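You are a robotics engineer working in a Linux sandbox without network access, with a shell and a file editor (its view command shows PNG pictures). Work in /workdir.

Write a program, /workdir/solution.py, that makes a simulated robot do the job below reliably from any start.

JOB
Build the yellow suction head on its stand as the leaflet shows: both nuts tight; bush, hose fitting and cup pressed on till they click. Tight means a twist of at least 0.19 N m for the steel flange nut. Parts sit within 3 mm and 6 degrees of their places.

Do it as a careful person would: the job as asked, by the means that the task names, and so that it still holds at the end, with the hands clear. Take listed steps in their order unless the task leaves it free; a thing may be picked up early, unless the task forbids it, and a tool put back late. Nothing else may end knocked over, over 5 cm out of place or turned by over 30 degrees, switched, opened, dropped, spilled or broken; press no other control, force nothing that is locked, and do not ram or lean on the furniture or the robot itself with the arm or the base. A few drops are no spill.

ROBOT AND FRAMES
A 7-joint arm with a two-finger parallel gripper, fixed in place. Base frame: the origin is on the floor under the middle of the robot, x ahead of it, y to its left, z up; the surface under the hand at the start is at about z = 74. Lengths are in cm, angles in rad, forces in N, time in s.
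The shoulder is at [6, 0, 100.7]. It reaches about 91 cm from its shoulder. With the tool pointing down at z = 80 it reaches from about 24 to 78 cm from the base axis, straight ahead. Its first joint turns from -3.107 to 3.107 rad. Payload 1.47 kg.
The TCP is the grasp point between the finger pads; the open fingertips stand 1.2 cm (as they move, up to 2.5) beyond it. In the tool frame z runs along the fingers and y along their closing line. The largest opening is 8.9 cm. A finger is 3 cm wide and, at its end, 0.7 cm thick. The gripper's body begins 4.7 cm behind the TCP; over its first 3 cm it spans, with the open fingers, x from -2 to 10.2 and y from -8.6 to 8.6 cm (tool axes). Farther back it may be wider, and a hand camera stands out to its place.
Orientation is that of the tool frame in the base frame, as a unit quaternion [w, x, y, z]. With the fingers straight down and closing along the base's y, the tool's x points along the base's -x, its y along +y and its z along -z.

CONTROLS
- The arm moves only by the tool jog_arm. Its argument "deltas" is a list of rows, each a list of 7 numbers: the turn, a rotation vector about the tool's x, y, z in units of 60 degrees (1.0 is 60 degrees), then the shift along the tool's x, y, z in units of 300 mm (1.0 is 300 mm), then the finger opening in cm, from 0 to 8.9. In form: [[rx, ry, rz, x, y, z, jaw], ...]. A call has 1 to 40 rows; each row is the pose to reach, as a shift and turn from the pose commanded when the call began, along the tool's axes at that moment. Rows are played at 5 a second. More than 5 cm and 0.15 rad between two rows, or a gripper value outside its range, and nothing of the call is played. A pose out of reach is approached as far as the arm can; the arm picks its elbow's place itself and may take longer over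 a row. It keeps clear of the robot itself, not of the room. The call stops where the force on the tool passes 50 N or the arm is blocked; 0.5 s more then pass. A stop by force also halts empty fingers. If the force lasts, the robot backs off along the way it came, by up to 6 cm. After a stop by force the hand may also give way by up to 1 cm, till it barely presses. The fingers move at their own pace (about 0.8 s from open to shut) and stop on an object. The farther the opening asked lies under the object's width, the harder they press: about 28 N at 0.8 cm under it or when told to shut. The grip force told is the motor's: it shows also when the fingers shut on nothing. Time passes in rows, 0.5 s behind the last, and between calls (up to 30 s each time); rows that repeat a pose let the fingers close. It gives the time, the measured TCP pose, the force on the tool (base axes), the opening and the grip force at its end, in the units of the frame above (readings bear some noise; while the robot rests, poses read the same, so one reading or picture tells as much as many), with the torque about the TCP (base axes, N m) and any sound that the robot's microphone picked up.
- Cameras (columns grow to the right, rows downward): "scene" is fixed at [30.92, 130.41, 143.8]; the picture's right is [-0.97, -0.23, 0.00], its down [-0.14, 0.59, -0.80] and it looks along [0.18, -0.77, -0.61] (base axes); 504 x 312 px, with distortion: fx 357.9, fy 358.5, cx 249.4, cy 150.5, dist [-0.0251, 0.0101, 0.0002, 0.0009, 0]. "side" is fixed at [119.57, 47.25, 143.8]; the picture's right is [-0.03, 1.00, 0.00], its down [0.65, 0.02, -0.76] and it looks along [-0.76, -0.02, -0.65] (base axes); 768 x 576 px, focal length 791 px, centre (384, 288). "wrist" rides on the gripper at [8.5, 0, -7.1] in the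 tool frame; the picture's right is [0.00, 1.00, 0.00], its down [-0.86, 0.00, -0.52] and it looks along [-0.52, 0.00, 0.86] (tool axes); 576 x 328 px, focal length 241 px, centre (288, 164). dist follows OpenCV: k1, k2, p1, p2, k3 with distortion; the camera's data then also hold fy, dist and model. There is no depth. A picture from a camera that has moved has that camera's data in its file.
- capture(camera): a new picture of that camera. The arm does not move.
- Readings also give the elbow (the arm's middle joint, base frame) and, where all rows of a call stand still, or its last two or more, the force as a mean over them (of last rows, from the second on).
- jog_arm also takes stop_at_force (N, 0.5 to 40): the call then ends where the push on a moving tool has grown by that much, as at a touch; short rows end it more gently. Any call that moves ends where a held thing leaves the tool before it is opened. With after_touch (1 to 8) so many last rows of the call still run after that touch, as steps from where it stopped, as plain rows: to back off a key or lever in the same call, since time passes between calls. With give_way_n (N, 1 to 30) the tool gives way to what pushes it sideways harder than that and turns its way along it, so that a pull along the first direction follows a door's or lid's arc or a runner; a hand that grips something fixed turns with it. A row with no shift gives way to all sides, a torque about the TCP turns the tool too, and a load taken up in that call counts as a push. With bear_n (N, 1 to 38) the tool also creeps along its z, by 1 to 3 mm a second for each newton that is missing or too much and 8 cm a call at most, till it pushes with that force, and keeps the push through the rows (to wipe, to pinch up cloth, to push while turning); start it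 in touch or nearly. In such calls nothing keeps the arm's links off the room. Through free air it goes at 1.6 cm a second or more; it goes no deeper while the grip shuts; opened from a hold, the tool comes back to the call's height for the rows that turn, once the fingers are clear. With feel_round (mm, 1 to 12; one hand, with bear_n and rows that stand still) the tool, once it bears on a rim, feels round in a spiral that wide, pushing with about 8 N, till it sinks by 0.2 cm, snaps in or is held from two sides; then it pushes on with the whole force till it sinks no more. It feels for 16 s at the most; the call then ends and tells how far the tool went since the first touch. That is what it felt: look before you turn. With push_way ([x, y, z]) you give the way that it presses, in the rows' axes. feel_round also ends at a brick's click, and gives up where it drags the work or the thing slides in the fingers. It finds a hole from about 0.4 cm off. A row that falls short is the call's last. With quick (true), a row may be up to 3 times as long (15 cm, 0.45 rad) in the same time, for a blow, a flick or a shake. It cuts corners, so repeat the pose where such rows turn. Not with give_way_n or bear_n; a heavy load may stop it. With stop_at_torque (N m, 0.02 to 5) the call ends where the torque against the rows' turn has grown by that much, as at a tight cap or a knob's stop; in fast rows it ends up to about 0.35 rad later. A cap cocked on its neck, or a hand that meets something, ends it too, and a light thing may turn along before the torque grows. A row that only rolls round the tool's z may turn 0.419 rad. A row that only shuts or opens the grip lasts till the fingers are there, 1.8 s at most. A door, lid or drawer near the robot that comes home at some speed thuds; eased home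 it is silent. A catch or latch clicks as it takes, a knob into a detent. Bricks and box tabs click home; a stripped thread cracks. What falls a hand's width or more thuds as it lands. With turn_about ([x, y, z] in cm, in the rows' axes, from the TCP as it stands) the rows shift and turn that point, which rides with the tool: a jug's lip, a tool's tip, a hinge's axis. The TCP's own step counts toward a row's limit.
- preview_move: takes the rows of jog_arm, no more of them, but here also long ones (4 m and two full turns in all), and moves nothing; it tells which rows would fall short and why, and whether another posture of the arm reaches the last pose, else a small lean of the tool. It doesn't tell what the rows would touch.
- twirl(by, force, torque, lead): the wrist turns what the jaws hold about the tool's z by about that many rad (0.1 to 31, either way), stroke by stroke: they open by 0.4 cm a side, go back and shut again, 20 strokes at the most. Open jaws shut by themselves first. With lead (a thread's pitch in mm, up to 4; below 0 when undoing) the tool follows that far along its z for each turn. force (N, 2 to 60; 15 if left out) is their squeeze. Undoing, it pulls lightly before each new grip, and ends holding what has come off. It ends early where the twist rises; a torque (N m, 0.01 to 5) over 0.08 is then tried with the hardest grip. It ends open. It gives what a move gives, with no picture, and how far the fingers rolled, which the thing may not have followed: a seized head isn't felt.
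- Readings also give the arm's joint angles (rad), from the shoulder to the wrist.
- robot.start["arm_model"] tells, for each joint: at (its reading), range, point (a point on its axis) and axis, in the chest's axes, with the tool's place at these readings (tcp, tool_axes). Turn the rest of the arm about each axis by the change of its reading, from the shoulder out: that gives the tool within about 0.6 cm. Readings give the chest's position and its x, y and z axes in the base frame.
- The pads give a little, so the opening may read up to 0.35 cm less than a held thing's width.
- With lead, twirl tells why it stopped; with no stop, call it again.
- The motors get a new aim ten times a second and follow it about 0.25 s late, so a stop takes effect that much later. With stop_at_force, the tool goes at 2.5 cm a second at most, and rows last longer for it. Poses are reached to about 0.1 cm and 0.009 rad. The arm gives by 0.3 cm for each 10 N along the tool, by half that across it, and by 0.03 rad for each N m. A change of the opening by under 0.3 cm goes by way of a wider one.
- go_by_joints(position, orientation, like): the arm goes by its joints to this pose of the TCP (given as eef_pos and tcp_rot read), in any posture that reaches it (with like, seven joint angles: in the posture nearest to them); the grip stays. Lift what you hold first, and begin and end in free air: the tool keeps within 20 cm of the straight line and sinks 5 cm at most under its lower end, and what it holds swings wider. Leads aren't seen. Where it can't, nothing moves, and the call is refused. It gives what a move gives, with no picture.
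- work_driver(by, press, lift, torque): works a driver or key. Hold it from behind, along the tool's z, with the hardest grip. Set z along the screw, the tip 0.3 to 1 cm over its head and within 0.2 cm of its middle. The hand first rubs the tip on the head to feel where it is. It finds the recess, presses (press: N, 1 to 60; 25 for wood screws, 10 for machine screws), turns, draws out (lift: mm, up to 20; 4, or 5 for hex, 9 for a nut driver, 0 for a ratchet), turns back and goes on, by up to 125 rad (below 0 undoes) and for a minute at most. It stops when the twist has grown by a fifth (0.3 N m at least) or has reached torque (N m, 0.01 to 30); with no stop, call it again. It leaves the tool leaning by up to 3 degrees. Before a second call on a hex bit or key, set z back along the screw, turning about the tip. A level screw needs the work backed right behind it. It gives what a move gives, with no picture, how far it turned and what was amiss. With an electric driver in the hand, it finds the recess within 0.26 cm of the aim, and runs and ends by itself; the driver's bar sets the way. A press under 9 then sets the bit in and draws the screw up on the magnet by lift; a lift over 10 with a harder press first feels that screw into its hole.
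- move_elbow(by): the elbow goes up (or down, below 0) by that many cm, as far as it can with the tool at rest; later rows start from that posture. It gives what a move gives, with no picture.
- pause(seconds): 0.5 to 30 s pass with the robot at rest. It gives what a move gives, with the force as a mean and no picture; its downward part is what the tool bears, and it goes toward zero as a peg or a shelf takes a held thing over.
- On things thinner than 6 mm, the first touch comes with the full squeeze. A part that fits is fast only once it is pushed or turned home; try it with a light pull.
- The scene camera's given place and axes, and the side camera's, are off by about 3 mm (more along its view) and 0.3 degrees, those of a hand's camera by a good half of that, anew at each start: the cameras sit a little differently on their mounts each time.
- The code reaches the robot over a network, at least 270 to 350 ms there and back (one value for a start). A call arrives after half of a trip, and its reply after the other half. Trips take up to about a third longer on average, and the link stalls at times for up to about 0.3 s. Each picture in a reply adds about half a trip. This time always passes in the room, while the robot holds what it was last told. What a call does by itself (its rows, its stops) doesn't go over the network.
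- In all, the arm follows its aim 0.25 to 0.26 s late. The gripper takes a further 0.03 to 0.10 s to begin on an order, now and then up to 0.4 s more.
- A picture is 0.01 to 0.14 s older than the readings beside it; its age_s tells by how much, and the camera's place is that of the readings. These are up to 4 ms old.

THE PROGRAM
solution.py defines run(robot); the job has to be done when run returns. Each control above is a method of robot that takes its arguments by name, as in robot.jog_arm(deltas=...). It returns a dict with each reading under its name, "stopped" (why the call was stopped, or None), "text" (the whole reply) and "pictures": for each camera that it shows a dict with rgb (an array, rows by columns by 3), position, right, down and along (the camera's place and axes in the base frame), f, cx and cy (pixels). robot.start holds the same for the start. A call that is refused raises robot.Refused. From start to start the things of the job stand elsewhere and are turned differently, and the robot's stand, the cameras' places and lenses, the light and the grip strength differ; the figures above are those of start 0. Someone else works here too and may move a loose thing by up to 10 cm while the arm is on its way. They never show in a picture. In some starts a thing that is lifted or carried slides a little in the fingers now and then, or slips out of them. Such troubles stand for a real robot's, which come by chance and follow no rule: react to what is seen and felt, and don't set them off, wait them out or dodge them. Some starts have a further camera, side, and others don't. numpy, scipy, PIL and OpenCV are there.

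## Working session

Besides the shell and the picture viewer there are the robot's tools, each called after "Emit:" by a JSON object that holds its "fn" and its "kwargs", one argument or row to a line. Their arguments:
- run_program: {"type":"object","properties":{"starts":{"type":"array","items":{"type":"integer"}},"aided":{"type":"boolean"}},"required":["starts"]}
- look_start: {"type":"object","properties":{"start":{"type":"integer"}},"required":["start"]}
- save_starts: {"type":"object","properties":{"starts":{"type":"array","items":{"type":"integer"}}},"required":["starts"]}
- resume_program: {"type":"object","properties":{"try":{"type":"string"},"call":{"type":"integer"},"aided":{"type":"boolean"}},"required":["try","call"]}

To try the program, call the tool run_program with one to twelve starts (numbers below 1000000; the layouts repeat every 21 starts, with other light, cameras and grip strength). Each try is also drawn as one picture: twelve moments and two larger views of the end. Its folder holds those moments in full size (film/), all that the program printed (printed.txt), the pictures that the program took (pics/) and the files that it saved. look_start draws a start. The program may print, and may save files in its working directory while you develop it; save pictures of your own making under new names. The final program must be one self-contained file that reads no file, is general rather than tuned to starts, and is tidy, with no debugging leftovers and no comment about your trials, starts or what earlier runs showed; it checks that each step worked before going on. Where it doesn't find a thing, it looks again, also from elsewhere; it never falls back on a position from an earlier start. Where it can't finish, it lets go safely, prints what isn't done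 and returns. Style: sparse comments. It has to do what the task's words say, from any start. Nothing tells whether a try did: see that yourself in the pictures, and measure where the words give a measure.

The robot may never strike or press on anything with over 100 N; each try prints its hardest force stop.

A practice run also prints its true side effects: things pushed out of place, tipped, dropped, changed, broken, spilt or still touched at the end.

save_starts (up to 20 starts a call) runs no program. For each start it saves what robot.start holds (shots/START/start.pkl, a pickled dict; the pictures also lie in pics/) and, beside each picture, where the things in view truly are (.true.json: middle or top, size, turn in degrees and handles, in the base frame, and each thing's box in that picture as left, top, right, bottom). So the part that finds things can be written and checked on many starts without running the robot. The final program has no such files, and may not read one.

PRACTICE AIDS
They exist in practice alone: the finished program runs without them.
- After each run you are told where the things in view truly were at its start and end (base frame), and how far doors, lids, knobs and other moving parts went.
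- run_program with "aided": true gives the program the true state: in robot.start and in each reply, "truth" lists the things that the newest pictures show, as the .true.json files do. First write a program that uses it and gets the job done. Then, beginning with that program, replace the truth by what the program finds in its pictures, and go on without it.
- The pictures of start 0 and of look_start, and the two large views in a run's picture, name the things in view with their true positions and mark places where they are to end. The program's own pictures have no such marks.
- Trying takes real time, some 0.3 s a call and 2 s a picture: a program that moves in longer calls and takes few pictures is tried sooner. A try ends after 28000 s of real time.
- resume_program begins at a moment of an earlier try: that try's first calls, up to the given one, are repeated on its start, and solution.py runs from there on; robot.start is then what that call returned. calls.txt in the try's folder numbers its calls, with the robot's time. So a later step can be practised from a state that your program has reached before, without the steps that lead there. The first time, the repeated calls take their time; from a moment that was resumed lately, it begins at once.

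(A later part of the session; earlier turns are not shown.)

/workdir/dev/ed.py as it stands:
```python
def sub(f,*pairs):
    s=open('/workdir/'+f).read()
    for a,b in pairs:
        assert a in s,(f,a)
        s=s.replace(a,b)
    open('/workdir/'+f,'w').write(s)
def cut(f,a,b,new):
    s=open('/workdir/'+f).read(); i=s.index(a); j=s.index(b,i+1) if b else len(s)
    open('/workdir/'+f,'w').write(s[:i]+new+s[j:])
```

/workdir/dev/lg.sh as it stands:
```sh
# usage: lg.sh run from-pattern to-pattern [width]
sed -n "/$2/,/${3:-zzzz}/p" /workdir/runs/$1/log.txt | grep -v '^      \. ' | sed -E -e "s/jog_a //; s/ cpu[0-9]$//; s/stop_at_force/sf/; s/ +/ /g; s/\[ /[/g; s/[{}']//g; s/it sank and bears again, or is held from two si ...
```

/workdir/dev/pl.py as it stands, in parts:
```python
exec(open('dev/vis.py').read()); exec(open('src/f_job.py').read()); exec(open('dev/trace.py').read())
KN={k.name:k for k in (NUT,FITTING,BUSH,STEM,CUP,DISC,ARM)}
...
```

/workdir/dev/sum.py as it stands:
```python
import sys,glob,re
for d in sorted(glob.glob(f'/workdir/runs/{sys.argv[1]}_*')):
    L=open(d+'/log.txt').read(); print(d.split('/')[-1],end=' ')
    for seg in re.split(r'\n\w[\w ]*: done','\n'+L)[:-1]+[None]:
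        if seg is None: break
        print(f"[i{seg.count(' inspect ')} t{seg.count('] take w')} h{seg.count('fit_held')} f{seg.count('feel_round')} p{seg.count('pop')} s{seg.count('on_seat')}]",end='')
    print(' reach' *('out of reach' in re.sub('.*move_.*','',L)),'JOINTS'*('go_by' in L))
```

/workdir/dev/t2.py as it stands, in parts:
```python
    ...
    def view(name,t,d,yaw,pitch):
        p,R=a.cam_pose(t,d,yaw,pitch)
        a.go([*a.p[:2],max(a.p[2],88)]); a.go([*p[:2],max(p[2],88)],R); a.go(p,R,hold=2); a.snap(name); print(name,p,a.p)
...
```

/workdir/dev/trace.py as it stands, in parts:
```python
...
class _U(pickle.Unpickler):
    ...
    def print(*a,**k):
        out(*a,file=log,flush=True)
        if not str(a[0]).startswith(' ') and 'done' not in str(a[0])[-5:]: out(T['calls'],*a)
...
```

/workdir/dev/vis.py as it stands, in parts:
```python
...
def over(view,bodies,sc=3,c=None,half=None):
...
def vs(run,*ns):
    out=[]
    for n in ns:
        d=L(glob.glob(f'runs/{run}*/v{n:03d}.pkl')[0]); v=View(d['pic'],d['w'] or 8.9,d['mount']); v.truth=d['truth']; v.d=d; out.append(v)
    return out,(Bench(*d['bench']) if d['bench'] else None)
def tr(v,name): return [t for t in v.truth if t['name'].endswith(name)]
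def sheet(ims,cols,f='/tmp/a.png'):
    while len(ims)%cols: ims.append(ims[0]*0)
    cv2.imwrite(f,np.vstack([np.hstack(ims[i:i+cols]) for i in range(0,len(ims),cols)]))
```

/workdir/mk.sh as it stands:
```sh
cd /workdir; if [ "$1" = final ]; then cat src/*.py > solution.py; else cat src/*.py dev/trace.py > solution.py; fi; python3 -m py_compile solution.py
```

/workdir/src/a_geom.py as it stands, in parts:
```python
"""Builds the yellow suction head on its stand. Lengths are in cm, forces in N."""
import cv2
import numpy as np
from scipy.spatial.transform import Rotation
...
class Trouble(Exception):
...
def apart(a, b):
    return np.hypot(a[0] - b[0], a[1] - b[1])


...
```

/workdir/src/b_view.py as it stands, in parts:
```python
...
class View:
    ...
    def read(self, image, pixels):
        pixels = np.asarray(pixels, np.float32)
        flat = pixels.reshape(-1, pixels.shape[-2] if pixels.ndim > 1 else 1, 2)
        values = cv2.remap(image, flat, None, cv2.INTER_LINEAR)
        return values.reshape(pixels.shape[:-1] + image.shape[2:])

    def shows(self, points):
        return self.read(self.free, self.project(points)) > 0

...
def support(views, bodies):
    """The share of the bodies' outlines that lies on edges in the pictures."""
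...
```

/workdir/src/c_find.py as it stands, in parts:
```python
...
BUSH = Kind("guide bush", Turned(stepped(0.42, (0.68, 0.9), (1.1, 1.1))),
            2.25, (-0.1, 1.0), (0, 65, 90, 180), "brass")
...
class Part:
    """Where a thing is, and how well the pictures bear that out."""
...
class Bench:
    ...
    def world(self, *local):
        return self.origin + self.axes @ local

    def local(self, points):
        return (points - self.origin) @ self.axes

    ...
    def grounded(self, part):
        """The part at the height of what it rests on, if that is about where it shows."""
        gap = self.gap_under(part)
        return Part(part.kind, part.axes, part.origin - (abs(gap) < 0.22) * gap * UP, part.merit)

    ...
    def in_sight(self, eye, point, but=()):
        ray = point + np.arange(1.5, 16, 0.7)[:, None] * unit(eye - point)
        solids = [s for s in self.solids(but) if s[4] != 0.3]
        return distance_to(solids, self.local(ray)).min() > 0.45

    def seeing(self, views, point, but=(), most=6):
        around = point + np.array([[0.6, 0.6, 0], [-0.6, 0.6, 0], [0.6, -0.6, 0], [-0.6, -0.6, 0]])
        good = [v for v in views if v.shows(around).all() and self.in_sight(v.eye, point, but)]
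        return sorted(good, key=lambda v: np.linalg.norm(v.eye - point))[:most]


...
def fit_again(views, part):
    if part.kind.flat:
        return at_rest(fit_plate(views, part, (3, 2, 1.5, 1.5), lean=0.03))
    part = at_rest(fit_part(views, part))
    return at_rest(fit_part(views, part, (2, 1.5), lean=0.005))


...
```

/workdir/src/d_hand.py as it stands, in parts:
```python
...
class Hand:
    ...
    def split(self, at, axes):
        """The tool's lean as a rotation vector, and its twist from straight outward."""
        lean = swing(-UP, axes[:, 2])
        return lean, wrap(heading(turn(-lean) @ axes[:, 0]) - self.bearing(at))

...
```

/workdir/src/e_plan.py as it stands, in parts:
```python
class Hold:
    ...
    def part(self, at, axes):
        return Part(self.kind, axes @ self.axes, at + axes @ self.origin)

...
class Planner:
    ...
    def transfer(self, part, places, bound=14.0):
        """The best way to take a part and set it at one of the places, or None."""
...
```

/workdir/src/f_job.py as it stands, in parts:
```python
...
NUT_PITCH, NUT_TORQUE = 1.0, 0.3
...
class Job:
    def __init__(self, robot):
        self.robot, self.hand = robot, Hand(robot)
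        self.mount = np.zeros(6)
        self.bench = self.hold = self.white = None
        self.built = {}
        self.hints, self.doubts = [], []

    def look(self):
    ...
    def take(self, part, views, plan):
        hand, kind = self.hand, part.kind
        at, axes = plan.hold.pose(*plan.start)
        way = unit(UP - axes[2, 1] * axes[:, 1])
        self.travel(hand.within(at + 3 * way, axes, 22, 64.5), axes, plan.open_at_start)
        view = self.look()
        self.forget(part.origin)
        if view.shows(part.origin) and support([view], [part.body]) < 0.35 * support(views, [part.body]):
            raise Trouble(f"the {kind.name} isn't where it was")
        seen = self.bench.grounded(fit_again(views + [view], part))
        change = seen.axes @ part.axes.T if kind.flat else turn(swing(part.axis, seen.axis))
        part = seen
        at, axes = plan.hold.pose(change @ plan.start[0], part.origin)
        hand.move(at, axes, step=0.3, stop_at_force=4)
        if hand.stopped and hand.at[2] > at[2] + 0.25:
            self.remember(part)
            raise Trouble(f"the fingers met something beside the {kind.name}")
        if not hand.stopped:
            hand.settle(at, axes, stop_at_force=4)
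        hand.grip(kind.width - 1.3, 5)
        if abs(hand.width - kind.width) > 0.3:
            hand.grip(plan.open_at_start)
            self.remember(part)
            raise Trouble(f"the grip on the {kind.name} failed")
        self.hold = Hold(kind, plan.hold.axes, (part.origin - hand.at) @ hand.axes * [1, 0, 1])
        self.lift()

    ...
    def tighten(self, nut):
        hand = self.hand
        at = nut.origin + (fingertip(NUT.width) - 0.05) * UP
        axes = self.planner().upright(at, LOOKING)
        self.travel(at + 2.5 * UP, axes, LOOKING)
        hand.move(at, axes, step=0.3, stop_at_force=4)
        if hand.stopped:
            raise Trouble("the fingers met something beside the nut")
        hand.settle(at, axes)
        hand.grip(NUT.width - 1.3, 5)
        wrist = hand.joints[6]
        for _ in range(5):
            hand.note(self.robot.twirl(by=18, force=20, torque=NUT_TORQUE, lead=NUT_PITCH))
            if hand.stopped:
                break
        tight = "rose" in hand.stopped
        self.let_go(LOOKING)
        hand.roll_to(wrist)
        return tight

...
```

```bash
cd /workdir && sh dev/lg.sh 018_start8 "fitting: done" zzz 200 | head -40; python3 dev/sum.py 018
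```

```text
hose fitting: done
 [231 863s] inspect [<bush [1.03 -7.61 1. ] t0 m0.65 e[-0.14 -0.05 -0.15] tt0> v61]
 [231 863s] transfer <plan rho0 o[0. 0. 2.73] take lean0 tw-8 3.9 put lean0 tw84 3.9 end[11.56 -0.15 6.9 ] t0>
the guide bush isnt where it was
 [240 892s] on_seat v65 <bush [11.45 -0.25 7.67] t13 m0.12> NONE
 [246 914s] inspect [v68]
 [252 931s] inspect [< cup [12.29 11.86 0.3 ] t0 m0.48 e[-0.1 -0.03 -0.15] tt0> v71]
 [258 947s] inspect [<bush [1.08 -7.61 1. ] t0 m0.60 e[-0.1 -0.09 -0.15] tt0> v74]
 [258 947s] transfer <plan rho0 o[0. 0. 2.83] take lean0 tw-12 3.9 put lean0 tw84 3.9 end[11.58 -0.14 6.9 ] t0>
the guide bush isnt where it was
 [267 974s] on_seat v78 <bush [11.46 -0.26 7.65] t12 m0.13> NONE
looking for the guide bush
 [287 1012s] take_stock <disc [-0.03 0.06 5.83] t0 m0.00 e[-0.07 -0.08 -0.12] tt0> < arm [0.07 0.03 6.79] t1 m0.66 e[-0.05 -0.04 -0.17] tt0> < nut [0.03 -2.53 7.48] t2 m0.00 e[-0.15 -0.05 -0.17] tt0> 
 [294] move_  at[-0.11 -8.63 10.18] F[-0.3 0.6 0.4] w3.98 out of reach, approached as far as the arm can: row 1 [0.614, 0.258, 0.565, 2.129, -0.216, 0.799, -1.773]
 [294 1061s] inspect [<bush [1.02 -7.62 1. ] t0 m0.64 e[-0.15 -0.05 -0.15] tt0> v91]
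 [294 1061s] transfer <plan rho0 o[0. 0. 2.73] take lean0 tw-15 3.9 put lean0 tw84 3.9 end[11.56 -0.14 6.9 ] t0>
the guide bush isnt where it was
 [303 1090s] on_seat v95 <bush [11.21 -0.11 6.91] t12 m0.13> NONE
 [309 1105s] inspect [< cup [12.3 11.86 0.3 ] t0 m0.46 e[-0.1 -0.04 -0.15] tt0> v98]
looking for the guide bush
 [330 1151s] take_stock <disc [-0.03 0.06 5.83] t0 m0.00 e[-0.07 -0.08 -0.12] tt0> < arm [0.06 0.03 6.8 ] t0 m0.66 e[-0.05 -0.03 -0.16] tt0> < nut [0.03 -2.53 7.48] t2 m0.00 e[-0.15 -0.05 -0.17] tt0> 
 [336 1198s] inspect [<bush [1.04 -7.63 1. ] t0 m0.64 e[-0.15 -0.07 -0.15] tt0> v111]
 [336 1198s] transfer <plan rho0 o[0. 0. 2.73] take lean0 tw-14 3.9 put lean0 tw84 3.9 end[11.56 -0.14 6.9 ] t0>
the guide bush isnt where it was
 [345 1230s] on_seat v115 <bush [11.25 -0.13 6.9 ] t14 m0.12> NONE
 [351 1245s] inspect [< cup [12.28 11.85 0.3 ] t0 m0.43 e[-0.12 -0.03 -0.15] tt0> v118]
looking for the guide bush
 [372 1291s] take_stock <disc [-0.03 0.06 5.83] t0 m0.00 e[-0.07 -0.08 -0.12] tt0> < arm [0.08 0.04 6.81] t0 m0.66 e[-0.03 -0.04 -0.14] tt0> < nut [0.03 -2.53 7.48] t2 m0.00 e[-0.15 -0.05 -0.17] tt0> 
 [379] move_  at[-0.03 -8.58 10.16] F[0. -0.3 0.3] w3.94 out of reach, approached as far as the arm can: row 1 [0.387, 0.314, 0.803, 2.119, -0.323, 0.826, -1.7]
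 [379 1339s] inspect [<bush [1.04 -7.63 1. ] t0 m0.64 e[-0.14 -0.07 -0.15] tt0> v131]
 [379 1339s] transfer <plan rho0 o[0. 0. 2.73] take lean0 tw-4 3.9 put lean0 tw84 3.9 end[11.58 -0.13 6.9 ] t0>
the guide bush isnt where it was
 [388 1366s] on_seat v135 <bush [11.51 -0.54 6.84] t12 m0.13> NONE
 [394 1382s] inspect [< cup [12.28 11.85 0.3 ] t0 m0.43 e[-0.13 -0.03 -0.15] tt0> v138]
looking for the guide bush
 [415 1429s] take_stock <disc [-0.03 0.06 5.83] t0 m0.00 e[-0.07 -0.08 -0.12] tt0> < arm [0.07 0.02 6.77] t0 m0.55 e[-0.05 -0.04 -0.17] tt0> < nut [0.03 -2.53 7.48] t2 m0.00 e[-0.15 -0.05 -0.17] tt0> 
 [422] move_  at[-0.02 -8.47 10.13] F[0.3 0.2 -0.6] w4.01 out of reach, approached as far as the arm can: row 1 [0.426, 0.307, 0.763, 2.115, -0.311, 0.822, -1.709]
 [422 1478s] inspect [<bush [1.02 -7.62 1. ] t0 m0.64 e[-0.14 -0.06 -0.15] tt0> v151]
 [422 1478s] transfer <plan rho0 o[0. 0. 2.73] take lean0 tw-4 3.9 put lean0 tw84 3.9 end[11.56 -0.15 6.9 ] t0>
the guide bush isnt where it was
018_start13 [i1 t1 h1 f0 p0 s1][i1 t1 h1 f0 p0 s1][i1 t1 h1 f1 p0 s2][i1 t1 h1 f1 p0 s2][i1 t1 h1 f0 p0 s1][i3 t3 h4 f2 p0 s1][i1 t1 h1 f0 p0 s1][i1 t1 h1 f1 p0 s1] 
018_start18 [i1 t1 h1 f0 p0 s1][i1 t1 h1 f0 p0 s1][i1 t1 h1 f0 p0 s2][i2 t2 h2 f0 p0 s4][i1 t1 h1 f0 p0 s1][i3 t3 h3 f0 p0 s1][i1 t1 h1 f1 p1 s2][i1 t1 h1 f0 p0 s1] 
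018_start6 [i1 t1 h1 f0 p0 s1][i1 t1 h1 f0 p0 s1][i1 t1 h1 f0 p0 s2][i5 t2 h1 f0 p0 s3][i1 t1 h1 f0 p0 s1][i3 t1 h1 f1 p0 s1][i1 t1 h1 f0 p0 s1][i1 t1 h1 f0 p0 s1] 
018_start8 [i1 t1 h1 f0 p0 s1][i1 t1 h1 f0 p0 s1][i1 t1 h1 f0 p0 s2][i1 t1 h1 f1 p0 s2][i1 t1 h1 f0 p0 s1] 
```

```bash
cd /workdir && cat > /tmp/t1.py <<'E'
exec(open('dev/vis.py').read())
V_,b=vs('018_start8',59,60,61,62)
p=Part(BUSH,b.axes,b.world(1.03,-7.61,1.0))
for v in V_: print(support([v],[p.body]), v.shows(p.origin), b.local(v.eye), b.in_sight(v.eye,p.origin))
sheet([over(v,[p.body],2) for v in V_],2)
E
python3 /tmp/t1.py
```

```text
0.6155880553869874 True [ 10.129 -12.104  16.802] True
0.6442227190047144 True [ 4.652  0.069 14.222] True
0.6742403508303896 True [ -6.512 -14.515  16.753] True
0.09961985858111286 True [-0.799  0.559 13.593] True
```

View /tmp/a.png

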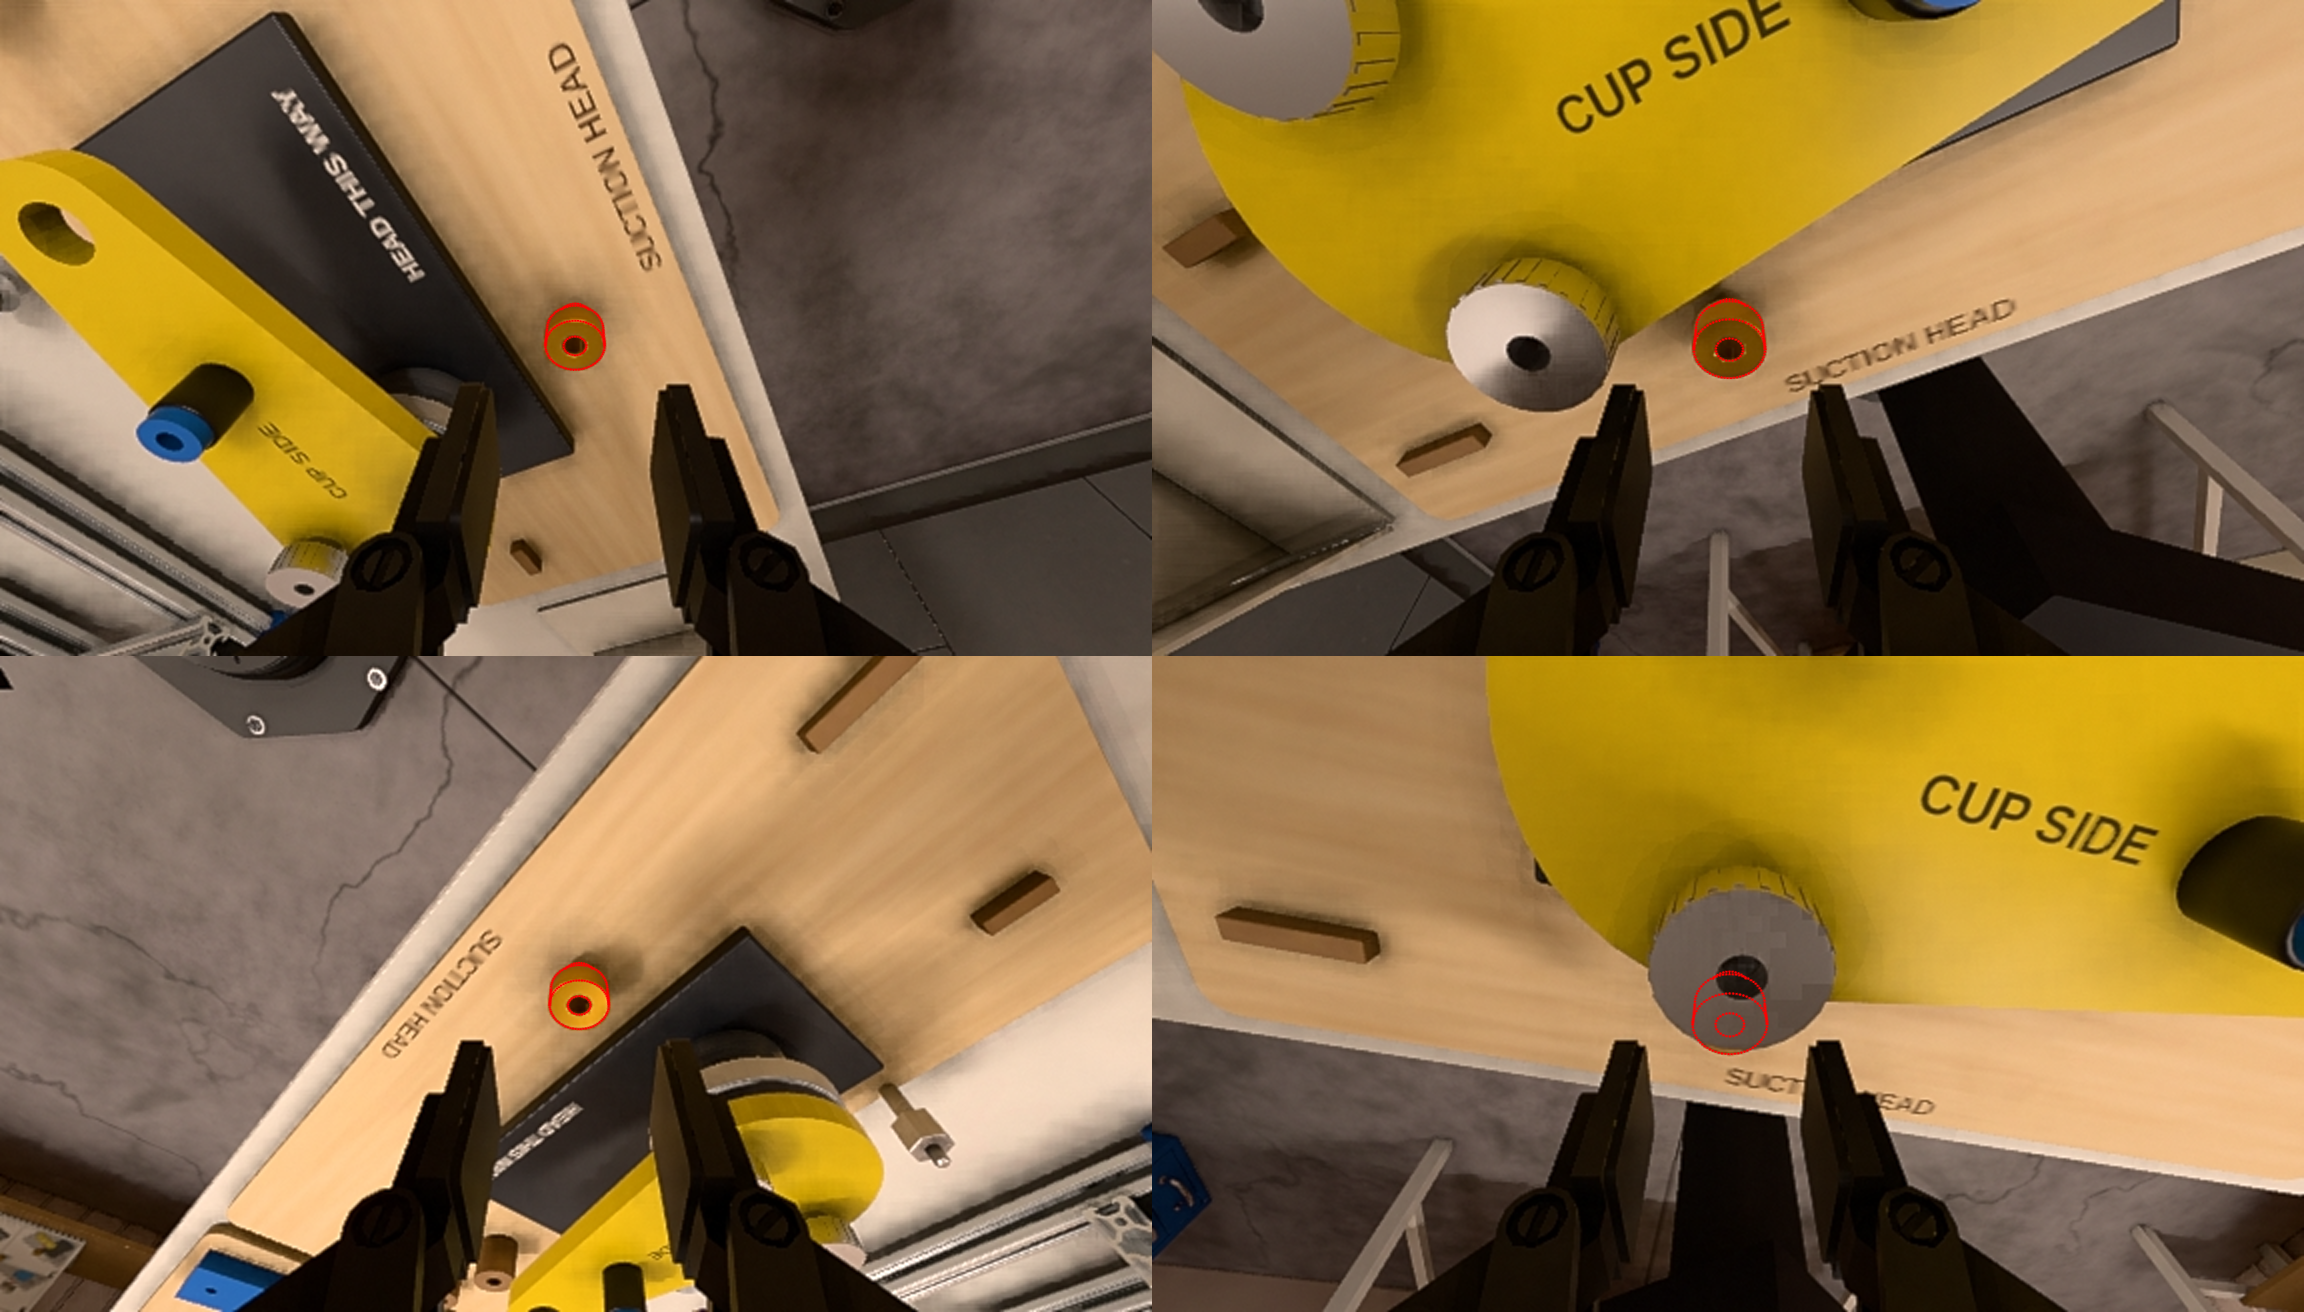

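```bash
cd /workdir && sh dev/lg.sh 018_start6 "flange nut: done" "fitting: done" 230 | head -50; echo; sh dev/lg.sh 018_start6 "fitting: done" "bush: done" 230 | head -30
```

```text
flange nut: done
 [151] move_  at[-20.62 -13.55 9.39] F[0. 0.7 -0.2] w3.99 out of reach, approached as far as the arm can: row 1 [0.981, 0.387, 0.532, 1.981, -0.293, 0.836, -1.73]
 [151 551s] inspect [v42]
 [157 569s] inspect [< cup [22.61 0.26 1.1 ] t0 m0.52 e[0.01 0.02 -0.06] tt0> v45]
 [163 586s] inspect [< nut [5.28 9.69 0.37] t90 m0.43 e[0.05 -0.06 0.01] tt90> v48]
 [163 586s] transfer 
 [163 586s] transfer <plan rho90 o[-1.15 0. 1.87] take lean0 tw-3 4.0 put lean38 tw114 4.0 end[20. -4. 1.05] t52>
 [172 607s] take w2.4 o[-1.12 -0. 1.88] q[0.88 0.82 0.02 1.32 -0.01 0.99 0.06]
 [173]  at[8.3 7.89 11.39] F[0.1 -0.8 -0.3] w0.99 row 9: the held thing left the tool 
the flange nut has left the fingers
 [180 626s] on_seat v52 < nut [-0.22 2.51 7.86] t13 m0.03> NONE
looking for the flange nut
 [201 675s] take_stock <disc [0.02 0.08 5.83] t0 m0.00 e[0.12 -0.02 -0.03] tt0> < arm [0.07 -0.02 6.8 ] t0 m0.65 e[0.09 -0.07 -0.07] tt0> < nut [0.08 -2.58 7.54] t1 m0.00 e[0.09 -0.04 -0.02] tt0> <ting [0.2 7.29 1.52] t0 m0.68 e[0
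 [208] move_  at[-20.43 -13.61 9.5 ] F[0.4 -0.4 -0.5] w4.0 out of reach, approached as far as the arm can: row 1 [1.075, 0.363, 0.422, 1.986, -0.218, 0.831, -1.777]
 [208 724s] inspect [v65]
 [214 740s] inspect [< nut [12.44 5.8 1.04] t52 m0.48 e[-0.05 -0.07 -0.02] tt49> v68]
 [214 740s] transfer <plan rho38 o[-0.15 0. 2.47] take lean18 tw-54 4.0 put lean38 tw-104 4.0 end[0. 2.5 8.05] t0>
 [221 757s] take w2.29 o[-0.15 0. 2.48] q[0.93 0.99 -0.32 0.99 0.31 1.51 0.79]
 [223 761s] fit_held v70 < nut [0.11 2.67 10.12] t0 m0.49 e[0.02 -0.05 -0.03] tt2> d[0.1 -0. 0.07] a0.1 m0 0.20
 [228] sf: 3 at[-1.5 2.43 10.16] F[-0.6 0.9 0.4] w2.29 row 9: touch 
 [236 788s] on_seat v73 < nut [0.01 2.46 8.1 ] t1 m0.59 e[0.11 -0.04 -0.05] tt0> off[0.01 -0.04 0.6 ]
 [243] twirl  at[-0.05 2.49 9.97] F[0.06 -0.03 0.11] w3.51 fingers rolled: 1.798 | stopped: the twist at the wrist rose to the torque asked for 
 [252 970s] on_seat v76 < nut [0.05 2.46 7.5 ] t1 m0.59 e[0.03 -0.06 -0.06] tt0> off[0.05 -0.04 0. ]
flange nut: done
 [258 986s] inspect [<ting [0.23 7.3 1.45] t0 m0.66 e[0.09 -0.07 -0.01] tt0> v79]
 [258 986s] transfer <plan rho0 o[0. 0. 2.43] take lean0 tw-14 3.2 put lean0 tw-6 3.2 end[6.89 -0.05 7.35] t0>
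 [267 1008s] take w1.54 o[0.03 0. 2.42] q[0.87 0.71 0.15 1.48 -0.12 0.97 0.31]
 [269 1010s] fit_held v81 <ting [6.92 -0.38 9.73] t2 m0.48 e[-0.02 -0.13 -0.02] tt2> d[-0.08 -0. -0. ] a1.7 m0 0.35
 [277] sf: 3 at[6.82 -0.1 9.77] F[-0.9 0.9 -2.2] w1.54 heard: snap | row 14: touch 
 [285 1044s] on_seat v84 <ting [6.79 -0. 7.37] t0 m0.70 e[0.06 -0.08 0.02] tt0> off[-0. -0.01 0.02]
hose fitting: done

hose fitting: done
 [291 1059s] inspect [v87]
 [297 1074s] inspect [< cup [22.55 0.2 1.1 ] t0 m0.51 e[-0. -0.02 -0.06] tt0> v90]
looking for the guide bush
 [317 1115s] take_stock <disc [0.02 0.08 5.83] t0 m0.00 e[0.01 -0.05 -0.03] tt0> < arm [-0.01 0.09 6.77] t0 m0.56 e[-0. -0.08 -0.09] tt0> < nut [0.08 -2.58 7.54] t1 m0.00 e[0.08 -0.18 -0.02] tt0> < nut [0.05 2.46 7.5 ] t1 m0.00 e[
 [323 1160s] inspect [<bush [17.71 -7.87 1. ] t0 m0.67 e[-0.02 -0.06 -0.06] tt0> v103]
 [323 1160s] transfer <plan rho0 o[0. 0. 2.73] take lean0 tw-7 3.9 put lean0 tw89 3.9 end[11.49 -0.05 6.9 ] t0>
 [332 1183s] take w2.28 o[-0.02 0. 2.76] q[0.05 0.29 0.63 2.23 -0.27 0.7 0.31]
 [334 1188s] fit_held v105 <bush [11.49 -0.22 9.37] t0 m0.49 e[0.05 -0.04 0.02] tt0> d[-0.05 0. -0. ] a0.1 m0 0.46
 [342] sf: 3 at[11.51 -0.13 10.56] F[0.2 0.2 0.5] w2.28 row 5: touch 
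 [343] bear_n: 6, feel_round: 4 at[11.4 -0.03 9.65] F[0.15 -1.04 4.58] w2.28 went: [-0.01, 0.16, -0.9] | heard: snap | row 4: sank 
 [351 1222s] on_seat v108 <bush [11.46 -0.05 6.88] t1 m0.64 e[0.04 -0.1 -0.08] tt0> off[-0.03 -0.01 -0.02]
guide bush: done
```

```bash
cd /workdir && sh dev/lg.sh 018_start18 "flange nut: done" "fitting: done" 230 | head -40
```

```text
flange nut: done
 [146 562s] inspect [< nut [-1.21 8.93 0.37] t90 m0.38 e[-0.03 -0.06 -0.04] tt90> v42]
 [146 562s] transfer 
 [146 562s] transfer <plan rho90 o[-1.15 0. 1.87] take lean0 tw-12 4.0 put lean38 tw89 4.0 end[20. -4. 1.05] t52>
 [155 581s] take w2.36 o[-1.15 -0. 1.87] q[0.61 0.85 0.45 1.35 -0.39 1.02 0.43]
 [157 587s] fit_held v44 < nut [20.04 -3.95 3.18] t52 m0.36 e[-0.01 -0.09 -0.23] tt52> d[-0. -0. 0.] a0.5 m0 0.35
 [164] sf: 2 at[20.33 -4.02 3.18] F[0.1 0.8 -0.2] w2.36 row 11: touch 
 [172 615s] inspect [< nut [20.85 -4.21 0.7 ] t0 m0.54 e[-0.02 -0.05 -0.11] tt0> v47]
 [172 615s] transfer <plan rho0 o[0. 0. 2.12] take lean0 tw1 4.0 put lean0 tw7 4.0 end[0. 2.5 8.05] t0>
 [181 635s] take w2.35 o[0.02 0. 2.1 ] q[0.09 0.42 0.46 2.03 -0.27 0.74 0.17]
 [183 639s] fit_held v49 < nut [-0.08 2.48 9.97] t1 m0.54 e[-0.09 -0.11 -0.13] tt1> d[-0.08 -0. -0. ] a0.9 m0 0.40
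 [191] sf: 3 at[-0.02 2.52 10.12] F[0.7 -0.3 -0.5] w2.3 row 9: touch 
 [199 668s] on_seat v52 < nut [-0.01 2.5 8.14] t0 m0.59 e[-0.03 -0.05 -0.07] tt0> off[-0.01 0. 0.64]
 [209] twirl  at[0.05 2.59 9.92] F[0.13 0.17 -0.06] w3.51 fingers rolled: 2.967 | stopped: it turns too hard, or the strokes slip, at about 0.29 N m 
 [218 863s] on_seat v55 < nut [0. 2.51 7.53] t0 m0.59 e[-0.01 -0.06 -0.08] tt0> off[0. 0.01 0.03]
the flange nut isnt home
 [225 879s] on_seat v58 < nut [-0.01 2.5 7.53] t1 m0.59 e[-0.03 -0.05 -0.07] tt0> off[-0.01 0. 0.03]
 [230] twirl  at[-0.01 2.61 9.84] F[0.03 0.01 -0.1 ] w3.66 fingers rolled: 8.622 
 [232] twirl  at[0.06 2.65 9.62] F[-0.04 0.17 0.14] w3.65 fingers rolled: 4.852 | stopped: the twist at the wrist rose to the torque asked for 
 [241 1080s] on_seat v61 < nut [0.01 2.53 7.51] t0 m0.58 e[-0.09 -0.05 -0.1 ] tt0> off[0.01 0.03 0.01]
flange nut: done
 [247 1095s] inspect [<ting [26.29 -1.53 1.45] t0 m0.68 e[-0.08 -0.1 -0.06] tt0> v64]
 [247 1095s] transfer <plan rho0 o[0. 0. 2.43] take lean0 tw23 3.2 put lean0 tw-1 3.2 end[6.82 -0.05 7.35] t0>
 [256 1117s] take w1.58 o[0.03 0. 2.44] q[0.36 0.48 0.1 1.85 -0.06 0.81 -0.36]
 [258 1120s] fit_held v66 <ting [6.84 -0.05 9.88] t1 m0.48 e[-0.09 -0.09 -0.12] tt1> d[-0.07 -0. -0. ] a1.1 m0 0.38
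 [265] sf: 3 at[6.81 -0.08 9.8 ] F[0.4 1. -1.2] w1.58 heard: snap | row 14: touch 
 [273 1151s] on_seat v69 <ting [6.82 -0.06 7.38] t0 m0.70 e[-0.01 -0.09 -0.03] tt0> off[-0.01 -0.01 0.03]
hose fitting: done
```

```bash
cd /workdir && cat > /tmp/e.py <<'E'
exec(open('dev/ed.py').read())
sub('src/f_job.py',
('''        if view.shows(part.origin) and support([view], [part.body]) < 0.35 * support(views, [part.body]):
            raise Trouble(f"the {kind.name} isn't where it was")
        seen = self.bench.grounded(fit_again(views + [view], part))
''','''        if self.bench.seeing([view], part.origin):
            if support([view], [part.body]) > 0.35 * support(views, [part.body]):
                views = views + [view]
            elif all(apart(part.origin, place) > 0.4 for place in self.missed_at):
                self.missed_at.append(part.origin)
                raise Trouble(f"the {kind.name} isn't where it was")
        seen = self.bench.grounded(fit_again(views, part))
'''),
('''        self.hints, self.doubts = [], []
''','''        self.hints, self.missed_at, self.doubts = [], [], []
'''),
('''        tight = "rose" in hand.stopped
''','''        twist = re.search(r"about ([\\d.]+) N m", hand.stopped)
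        tight = float(twist[1]) > 0.85 * NUT_TORQUE if twist else "rose" in hand.stopped
'''))
sub('src/a_geom.py',('import cv2\n','import re\n\nimport cv2\n'))
E
python3 /tmp/e.py && sh mk.sh && python3 -c "import solution"
cat > /tmp/t1.py <<'E'
exec(open('dev/vis.py').read())
import re
# does the last look normally see the part?
for run in ('018_start13','018_start6','018_start18'):
    log=open(f'runs/{run}/log.txt').read()
    for m in re.finditer(r'inspect .*-> \[<(....) \[([^\]]*)\] t(\d+).*v(\d+)\]\]\s*cpu\d+\n(?:.*transfer.*\n)+.*take',log):
        (v,),b=vs(run,int(m[4])+1); p=b.world(*map(float,m[2].split()))
        print(run,m[1],m[3],v.shows(p),bool(b.seeing([v],p)),end='; ')
    print()
E
python3 /tmp/t1.py
```

```text
018_start13 disc 0 True True; 018_start13  arm 0 True True; 018_start13  nut 0 True True; 018_start13  nut 0 True True; 018_start13 ting 0 True True; 018_start13 bush 90 True True; 018_start13 bush 65 True True; 018_start13 bush 0 True True; 018_start13 stem 0 True True; 018_start13  cup 0 True True; 
018_start6 disc 0 True True; 018_start6  arm 0 True True; 018_start6  nut 0 True True; 018_start6  nut 90 True True; 018_start6  nut 52 True True; 018_start6 ting 0 True True; 018_start6 bush 0 True True; 018_start6 stem 0 True True; 018_start6  cup 0 True True; 
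018_start18 disc 0 True True; 018_start18  arm 0 True True; 018_start18  nut 0 True True; 018_start18  nut 90 True True; 018_start18  nut 0 True True; 018_start18 ting 0 True True; 018_start18 bush 180 True True; 018_start18 bush 90 True True; 018_start18 bush 65 True True; 018_start18 stem 0 True True; 018_start18  cup 0 True True; 
```

Emit:
{"fn": "run_program", "kwargs": {
  "starts": [29,0,14,5],
  "aided": true
}}

```text
start 29: the program ran to its end; ended at 1255 s after 384 calls; force stops 0; side effects: none; picture: runs/019_start29/film.png
truly, at the start (base frame, cm): flange disc middle [43.3, 32.0, 75.2], turned 131.0 degrees; suction arm middle [21.8, 57.6, 76.1], turned 45.0 degrees; cup stem middle [34.3, 59.1, 76.9], turned 134.0 degrees; steel flange nut middle [38.8, 56.4, 75.0], turned -71.0 degrees; steel flange nut middle [53.8, 45.1, 74.7], turned 86.0 degrees; guide bush middle [27.4, 44.8, 75.8], turned 56.0 degrees; hose fitting middle [53.7, 34.9, 76.2], turned 122.0 degrees; suction cup middle [49.2, 50.6, 75.1], turned 18.0 degrees; flange stand middle [35.3, 47.7, 78.7], turned -45.0 degrees; suction head board middle [34.6, 45.3, 75.5], turned -45.0 degrees; suction head leaflet middle [4.1, 73.8, 85.1], turned -44.0 degrees
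truly, at the end (base frame, cm): flange disc middle [32.0, 50.9, 80.2], turned 135.0 degrees; suction arm middle [35.3, 47.6, 81.1], turned -45.0 degrees; cup stem middle [40.1, 42.7, 82.7], turned 136.0 degrees; steel flange nut middle [33.8, 52.7, 82.3], turned 7.0 degrees; steel flange nut middle [30.3, 49.2, 82.3], turned 73.0 degrees; guide bush middle [40.1, 42.7, 81.7], turned 159.0 degrees; hose fitting middle [36.8, 46.1, 82.1], turned 177.0 degrees; suction cup middle [40.1, 42.7, 85.2], turned 7.0 degrees; flange stand middle [35.2, 47.8, 78.7], turned -45.0 degrees; suction head board middle [34.6, 45.3, 75.5], turned -45.0 degrees; grey spacer middle [56.8, 54.5, 74.8], turned -45.0 degrees; riser block middle [50.3, 21.7, 75.4], turned -43.0 degrees; metal card middle [62.0, 53.8, 74.3], turned -45.0 degrees; metal card middle [62.1, 53.8, 74.2], turned -45.0 degrees; metal card middle [62.1, 53.8, 74.1], turned -46.0 degrees; metal card middle [62.1, 53.7, 74.0], turned -45.0 degrees
244 the guide bush has left the fingers
251 looking for the guide bush

start 0: the program ran to its end; ended at 1599 s after 515 calls; force stops 0; side effects: none; picture: runs/019_start0/film.png
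truly, at the start (base frame, cm): flange disc middle [57.6, 22.3, 75.2], turned -35.0 degrees; suction arm middle [36.0, 50.6, 76.1], turned 45.0 degrees; cup stem middle [67.0, 30.9, 76.9], turned 95.0 degrees; steel flange nut middle [41.6, 36.6, 75.5], turned 57.0 degrees; steel flange nut middle [59.3, 43.7, 75.1], turned 134.0 degrees; guide bush middle [47.6, 27.0, 75.8], turned 26.0 degrees; hose fitting middle [65.6, 39.9, 75.4], turned -94.0 degrees; suction cup middle [72.2, 36.0, 75.1], turned -57.0 degrees; flange stand middle [49.4, 40.7, 78.7], turned -45.0 degrees; suction head board middle [48.8, 38.2, 75.5], turned -45.0 degrees; suction head leaflet middle [19.1, 66.7, 85.1], turned -45.0 degrees; riser block middle [64.5, 14.6, 75.4], turned -43.0 degrees
truly, at the end (base frame, cm): flange disc middle [46.3, 44.0, 80.2], turned -44.0 degrees; suction arm middle [49.6, 40.6, 81.1], turned -46.0 degrees; cup stem middle [66.9, 31.0, 76.9], turned 95.0 degrees; steel flange nut middle [44.4, 42.1, 82.3], turned 35.0 degrees; steel flange nut middle [48.0, 45.7, 82.3], turned -106.0 degrees; guide bush middle [54.3, 35.7, 81.7], turned 48.0 degrees; hose fitting middle [51.0, 39.1, 82.1], turned -7.0 degrees; suction cup middle [72.2, 36.0, 75.1], turned -57.0 degrees; flange stand middle [49.4, 40.7, 78.7], turned -45.0 degrees; suction head board middle [48.8, 38.2, 75.5], turned -45.0 degrees; grey spacer middle [71.0, 47.5, 74.8], turned -45.0 degrees; riser block middle [64.5, 14.6, 75.4], turned -43.0 degrees; metal card middle [76.2, 46.7, 74.3], turned -45.0 degrees; metal card middle [76.2, 46.7, 74.2], turned -45.0 degrees; metal card middle [76.2, 46.7, 74.1], turned -46.0 degrees; metal card middle [76.2, 46.6, 74.0], turned -45.0 degrees
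331 the guide bush isn't home
350 the guide bush isn't home
390 the guide bush isn't home
408 the guide bush isn't home
427 the guide bush isn't home
473 the guide bush isn't home
493 the guide bush isn't home
513 the guide bush isn't home
513 gave up on the guide bush; not done: guide bush, cup stem, suction cup

start 14: the program ran to its end; ended at 1200 s after 365 calls; force stops 0; side effects: none; picture: runs/019_start14/film.png
truly, at the start (base frame, cm): flange disc middle [57.6, 22.3, 75.2], turned -35.0 degrees; suction arm middle [36.0, 50.6, 76.1], turned 45.0 degrees; cup stem middle [36.5, 35.4, 76.1], turned -121.0 degrees; steel flange nut middle [37.6, 39.8, 75.5], turned -45.0 degrees; steel flange nut middle [59.8, 42.3, 75.0], turned -68.0 degrees; guide bush middle [64.0, 38.9, 75.0], turned -180.0 degrees; hose fitting middle [56.5, 47.0, 75.4], turned 1.0 degrees; suction cup middle [49.7, 29.1, 75.9], turned 160.0 degrees; riser block middle [64.5, 14.6, 75.4], turned -43.0 degrees; suction head board middle [48.8, 38.2, 75.5], turned -45.0 degrees; flange stand middle [49.4, 40.7, 78.7], turned -45.0 degrees
truly, at the end (base frame, cm): flange disc middle [46.2, 43.9, 80.2], turned -45.0 degrees; suction arm middle [49.6, 40.6, 81.1], turned -45.0 degrees; cup stem middle [54.3, 35.8, 82.7], turned -139.0 degrees; steel flange nut middle [44.4, 42.1, 82.3], turned -46.0 degrees; steel flange nut middle [48.0, 45.6, 82.3], turned -17.0 degrees; guide bush middle [54.4, 35.8, 81.7], turned 99.0 degrees; hose fitting middle [51.0, 39.1, 82.1], turned 2.0 degrees; suction cup middle [54.3, 35.8, 85.2], turned 174.0 degrees; flange stand middle [49.4, 40.7, 78.7], turned -45.0 degrees; suction head board middle [48.8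, 38.2, 75.5], turned -45.0 degrees; grey spacer middle [71.0, 47.5, 74.8], turned -45.0 degrees; riser block middle [64.5, 14.6, 75.4], turned -43.0 degrees; metal card middle [76.2, 46.7, 74.3], turned -45.0 degrees; metal card middle [76.2, 46.7, 74.2], turned -45.0 degrees; metal card middle [76.2, 46.7, 74.1], turned -46.0 degrees; metal card middle [76.2, 46.6, 74.0], turned -45.0 degrees
39 the flange disc isn't where it was
46 looking for the flange disc

start 5: the program ran to its end; ended at 1100 s after 328 calls; force stops 0; side effects: none; picture: runs/019_start5/film.png
truly, at the start (base frame, cm): flange disc middle [54.1, 18.8, 75.2], turned -35.0 degrees; suction arm middle [32.4, 47.0, 76.1], turned 45.0 degrees; cup stem middle [53.3, 27.2, 76.9], turned -127.0 degrees; steel flange nut middle [30.3, 35.6, 75.5], turned -28.0 degrees; steel flange nut middle [45.9, 23.6, 75.5], turned -60.0 degrees; guide bush middle [42.2, 27.8, 75.8], turned -175.0 degrees; hose fitting middle [51.3, 44.0, 75.4], turned -115.0 degrees; suction cup middle [64.8, 28.5, 75.9], turned -14.0 degrees; suction head leaflet middle [15.6, 63.1, 85.1], turned -45.0 degrees; flange stand middle [45.9, 37.1, 78.7], turned -45.0 degrees; suction head board middle [45.2, 34.7, 75.5], turned -45.0 degrees
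truly, at the end (base frame, cm): flange disc middle [42.8, 40.3, 80.2], turned -45.0 degrees; suction arm middle [46.1, 36.9, 81.1], turned -45.0 degrees; cup stem middle [50.9, 32.1, 82.7], turned 155.0 degrees; steel flange nut middle [44.5, 42.1, 82.3], turned -64.0 degrees; steel flange nut middle [41.0, 38.5, 82.3], turned -97.0 degrees; guide bush middle [50.9, 32.1, 81.7], turned 115.0 degrees; hose fitting middle [47.6, 35.5, 82.1], turned -122.0 degrees; suction cup middle [50.9, 32.1, 85.2], turned -11.0 degrees; flange stand middle [45.9, 37.1, 78.7], turned -45.0 degrees; suction head board middle [45.3, 34.7, 75.5], turned -45.0 degrees; grey spacer middle [67.4, 43.9, 74.8], turned -45.0 degrees; riser block middle [60.9, 11.1, 75.4], turned -43.0 degrees; metal card middle [72.6, 43.2, 74.3], turned -45.0 degrees; grey spacer middle [71.6, 48.1, 74.8], turned -45.0 degrees
```

```bash
cd /workdir; sh dev/lg.sh 019_start0 "fitting: done" zzz 230 | head -32; python3 dev/sum.py 019
```

```text
hose fitting: done
 [265 978s] inspect [<bush [12.86 -10.99 1. ] t180 m0.39 e[-0.14 0.03 -0.03] tt0> v69]
 [265 978s] transfer 
 [265 978s] transfer <plan rho180 o[-0.9 0. 1.73] take lean0 tw-4 3.9 put lean75 tw33 3.9 end[18. -9. 1.32] t105>
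 [274 1004s] take w2.2 o[-0.82 -0. 1.65] q[0.42 0.35 0.16 2.1 -0.1 0.69 0.14]
 [276 1009s] fit_held v71 <bush [17.99 -8.98 2.58] t87 m0.24 e[0.02 -0.07 -0.85] tt75> d[-0.83 -0. 0.15] a17.8 m0 0.07
 [292 1042s] inspect [<bush [17.47 -9.43 1.1 ] t90 m0.59 e[-0.07 -0.03 -0.03] tt90> v74]
 [292 1042s] transfer <plan rho8 o[-0.84 0. 2.72] take lean82 tw32 3.9 put lean8 tw-80 3.9 end[11.5 -0.04 6.9 ] t0>
 [301 1067s] take w2.28 o[-0.89 0. 2.7 ] q[-1.33 1.81 1.09 2.57 -0.16 -0.28 -1.92]
 [303 1075s] fit_held v76 <bush [11.38 -0.02 9.27] t2 m0.61 e[-0.03 0.03 0.04] tt1> d[-0.01 -0. 0. ] a2.0 m0 0.54
 [311] sf: 3 at[12.8 0.01 9.53] F[0.6 0.1 -1.5] w2.28 heard: snap | row 14: touch 
 [319 1105s] on_seat v79 <bush [11.5 -0.05 6.9 ] t15 m0.35 e[-0.06 0.03 -0.03] tt0> off[-0. -0.01 0. ]
 [324] sf: 4 at[11.52 -0.04 10.35] F[-0.9 0.8 0.9] w0.0 row 8: touch 
 [331 1135s] on_seat v82 <bush [11.51 -0.03 6.9 ] t15 m0.36 e[-0.04 0.04 -0.03] tt0> off[-0. -0. -0.]
the guide bush isnt home
 [338 1151s] on_seat v85 <bush [11.54 -0.03 6.99] t17 m0.31 e[-0.02 0.01 0.06] tt0> off[0.02 0.03 0.09]
 [343] sf: 4 at[11.5 -0.05 10.37] F[0.3 -0.2 0.2] w0.0 row 11: touch 
 [350 1185s] on_seat v88 <bush [11.52 -0.04 6.89] t16 m0.33 e[-0.04 0.03 -0.04] tt0> off[0. 0.01 -0.01]
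the guide bush isnt home
 [357 1201s] on_seat v91 <bush [11.52 -0.02 6.93] t16 m0.34 e[-0.03 0.04 -0. ] tt0> off[-0. 0. 0.03]
 [357 1201s] transfer <plan rho15 o[-0.12 0. 2.81] take lean4 tw47 3.9 put lean15 tw84 3.9 end[11.52 -0.02 6.9 ] t0>
 [362]  at[11.88 -0.49 9.67] F[0.17 0.12 -0.17] w2.2 heard: pop 
 [363 1224s] take w2.2 o[-0.13 -0. 2.81] q[-0.01 0.5 0.65 1.84 -0.12 0.74 -0.82]
 [365 1227s] fit_held v93 <bush [11.5 0.03 9.18] t1 m0.49 e[-0.01 0.09 0.05] tt1> d[0.06 0. 0.02] a0.6 m0 0.36
 [371] sf: 3 at[12.11 -0.09 9.78] F[0.2 -0.6 0.6] w2.2 row 15: touch 
 [379 1254s] on_seat v96 <bush [11.4 0.02 6.84] t18 m0.29 e[-0.19 0.15 -0.19] tt0> off[-0.12 0.06 -0.06]
 [383] sf: 4 at[11.4 -0.01 10.42] F[0.7 -0.3 0.4] w0.0 heard: snap | row 9: touch 
 [390 1286s] on_seat v99 <bush [11.41 -0.04 6.86] t22 m0.29 e[-0.11 0.1 -0.07] tt0> off[-0.1 0.01 -0.04]
the guide bush isnt home
 [397 1303s] on_seat v102 <bush [11.43 -0.02 6.87] t23 m0.29 e[-0.09 0.1 -0.06] tt0> off[-0.08 0.02 -0.03]
 [401] sf: 4 at[11.43 -0.03 10.37] F[-1.5 -0.6 -0.4] w0.0 row 11: touch 
 [408 1335s] on_seat v105 <bush [11.49 -0.02 6.85] t15 m0.34 e[-0.05 0.06 -0.08] tt0> off[-0.03 0.03 -0.05]
019_start0 [i1 t1 h1 f0 p0 s1][i1 t1 h1 f0 p0 s1][i1 t1 h1 f1 p0 s2][i3 t2 h2 f1 p0 s2][i1 t1 h1 f0 p0 s1] 
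019_start14 [i2 t1 h1 f1 p0 s2][i1 t1 h1 f0 p0 s1][i1 t1 h1 f0 p0 s2][i1 t1 h1 f1 p0 s2][i1 t1 h1 f0 p0 s1][i1 t1 h1 f1 p0 s1][i1 t1 h1 f0 p0 s1][i1 t1 h1 f0 p0 s1] 
019_start29 [i1 t1 h1 f1 p0 s1][i1 t1 h1 f1 p0 s1][i1 t1 h1 f1 p0 s2][i1 t1 h1 f0 p0 s2][i1 t1 h1 f0 p0 s1][i2 t2 h1 f1 p0 s2][i1 t1 h1 f0 p0 s1][i1 t1 h1 f1 p1 s2] 
019_start5 [i1 t1 h1 f0 p0 s1][i1 t1 h1 f0 p0 s1][i1 t1 h1 f0 p0 s2][i1 t1 h1 f1 p0 s2][i1 t1 h1 f0 p0 s2][i1 t1 h1 f1 p0 s1][i1 t1 h1 f1 p0 s1][i1 t1 h1 f1 p0 s1] 
```

```bash
cd /workdir && cat > /tmp/t1.py <<'E'
exec(open('dev/vis.py').read())
V_,b=vs('019_start0',67,68,69,70,71,77,78,79)
ims=[]
for v in V_:
    t=tr(v,'bush')[0]; c=np.array(t['centre'])
    ims.append(over(v,[],4,c,50))
sheet(ims,4)
E
python3 /tmp/t1.py
```

```text
(no output)
```

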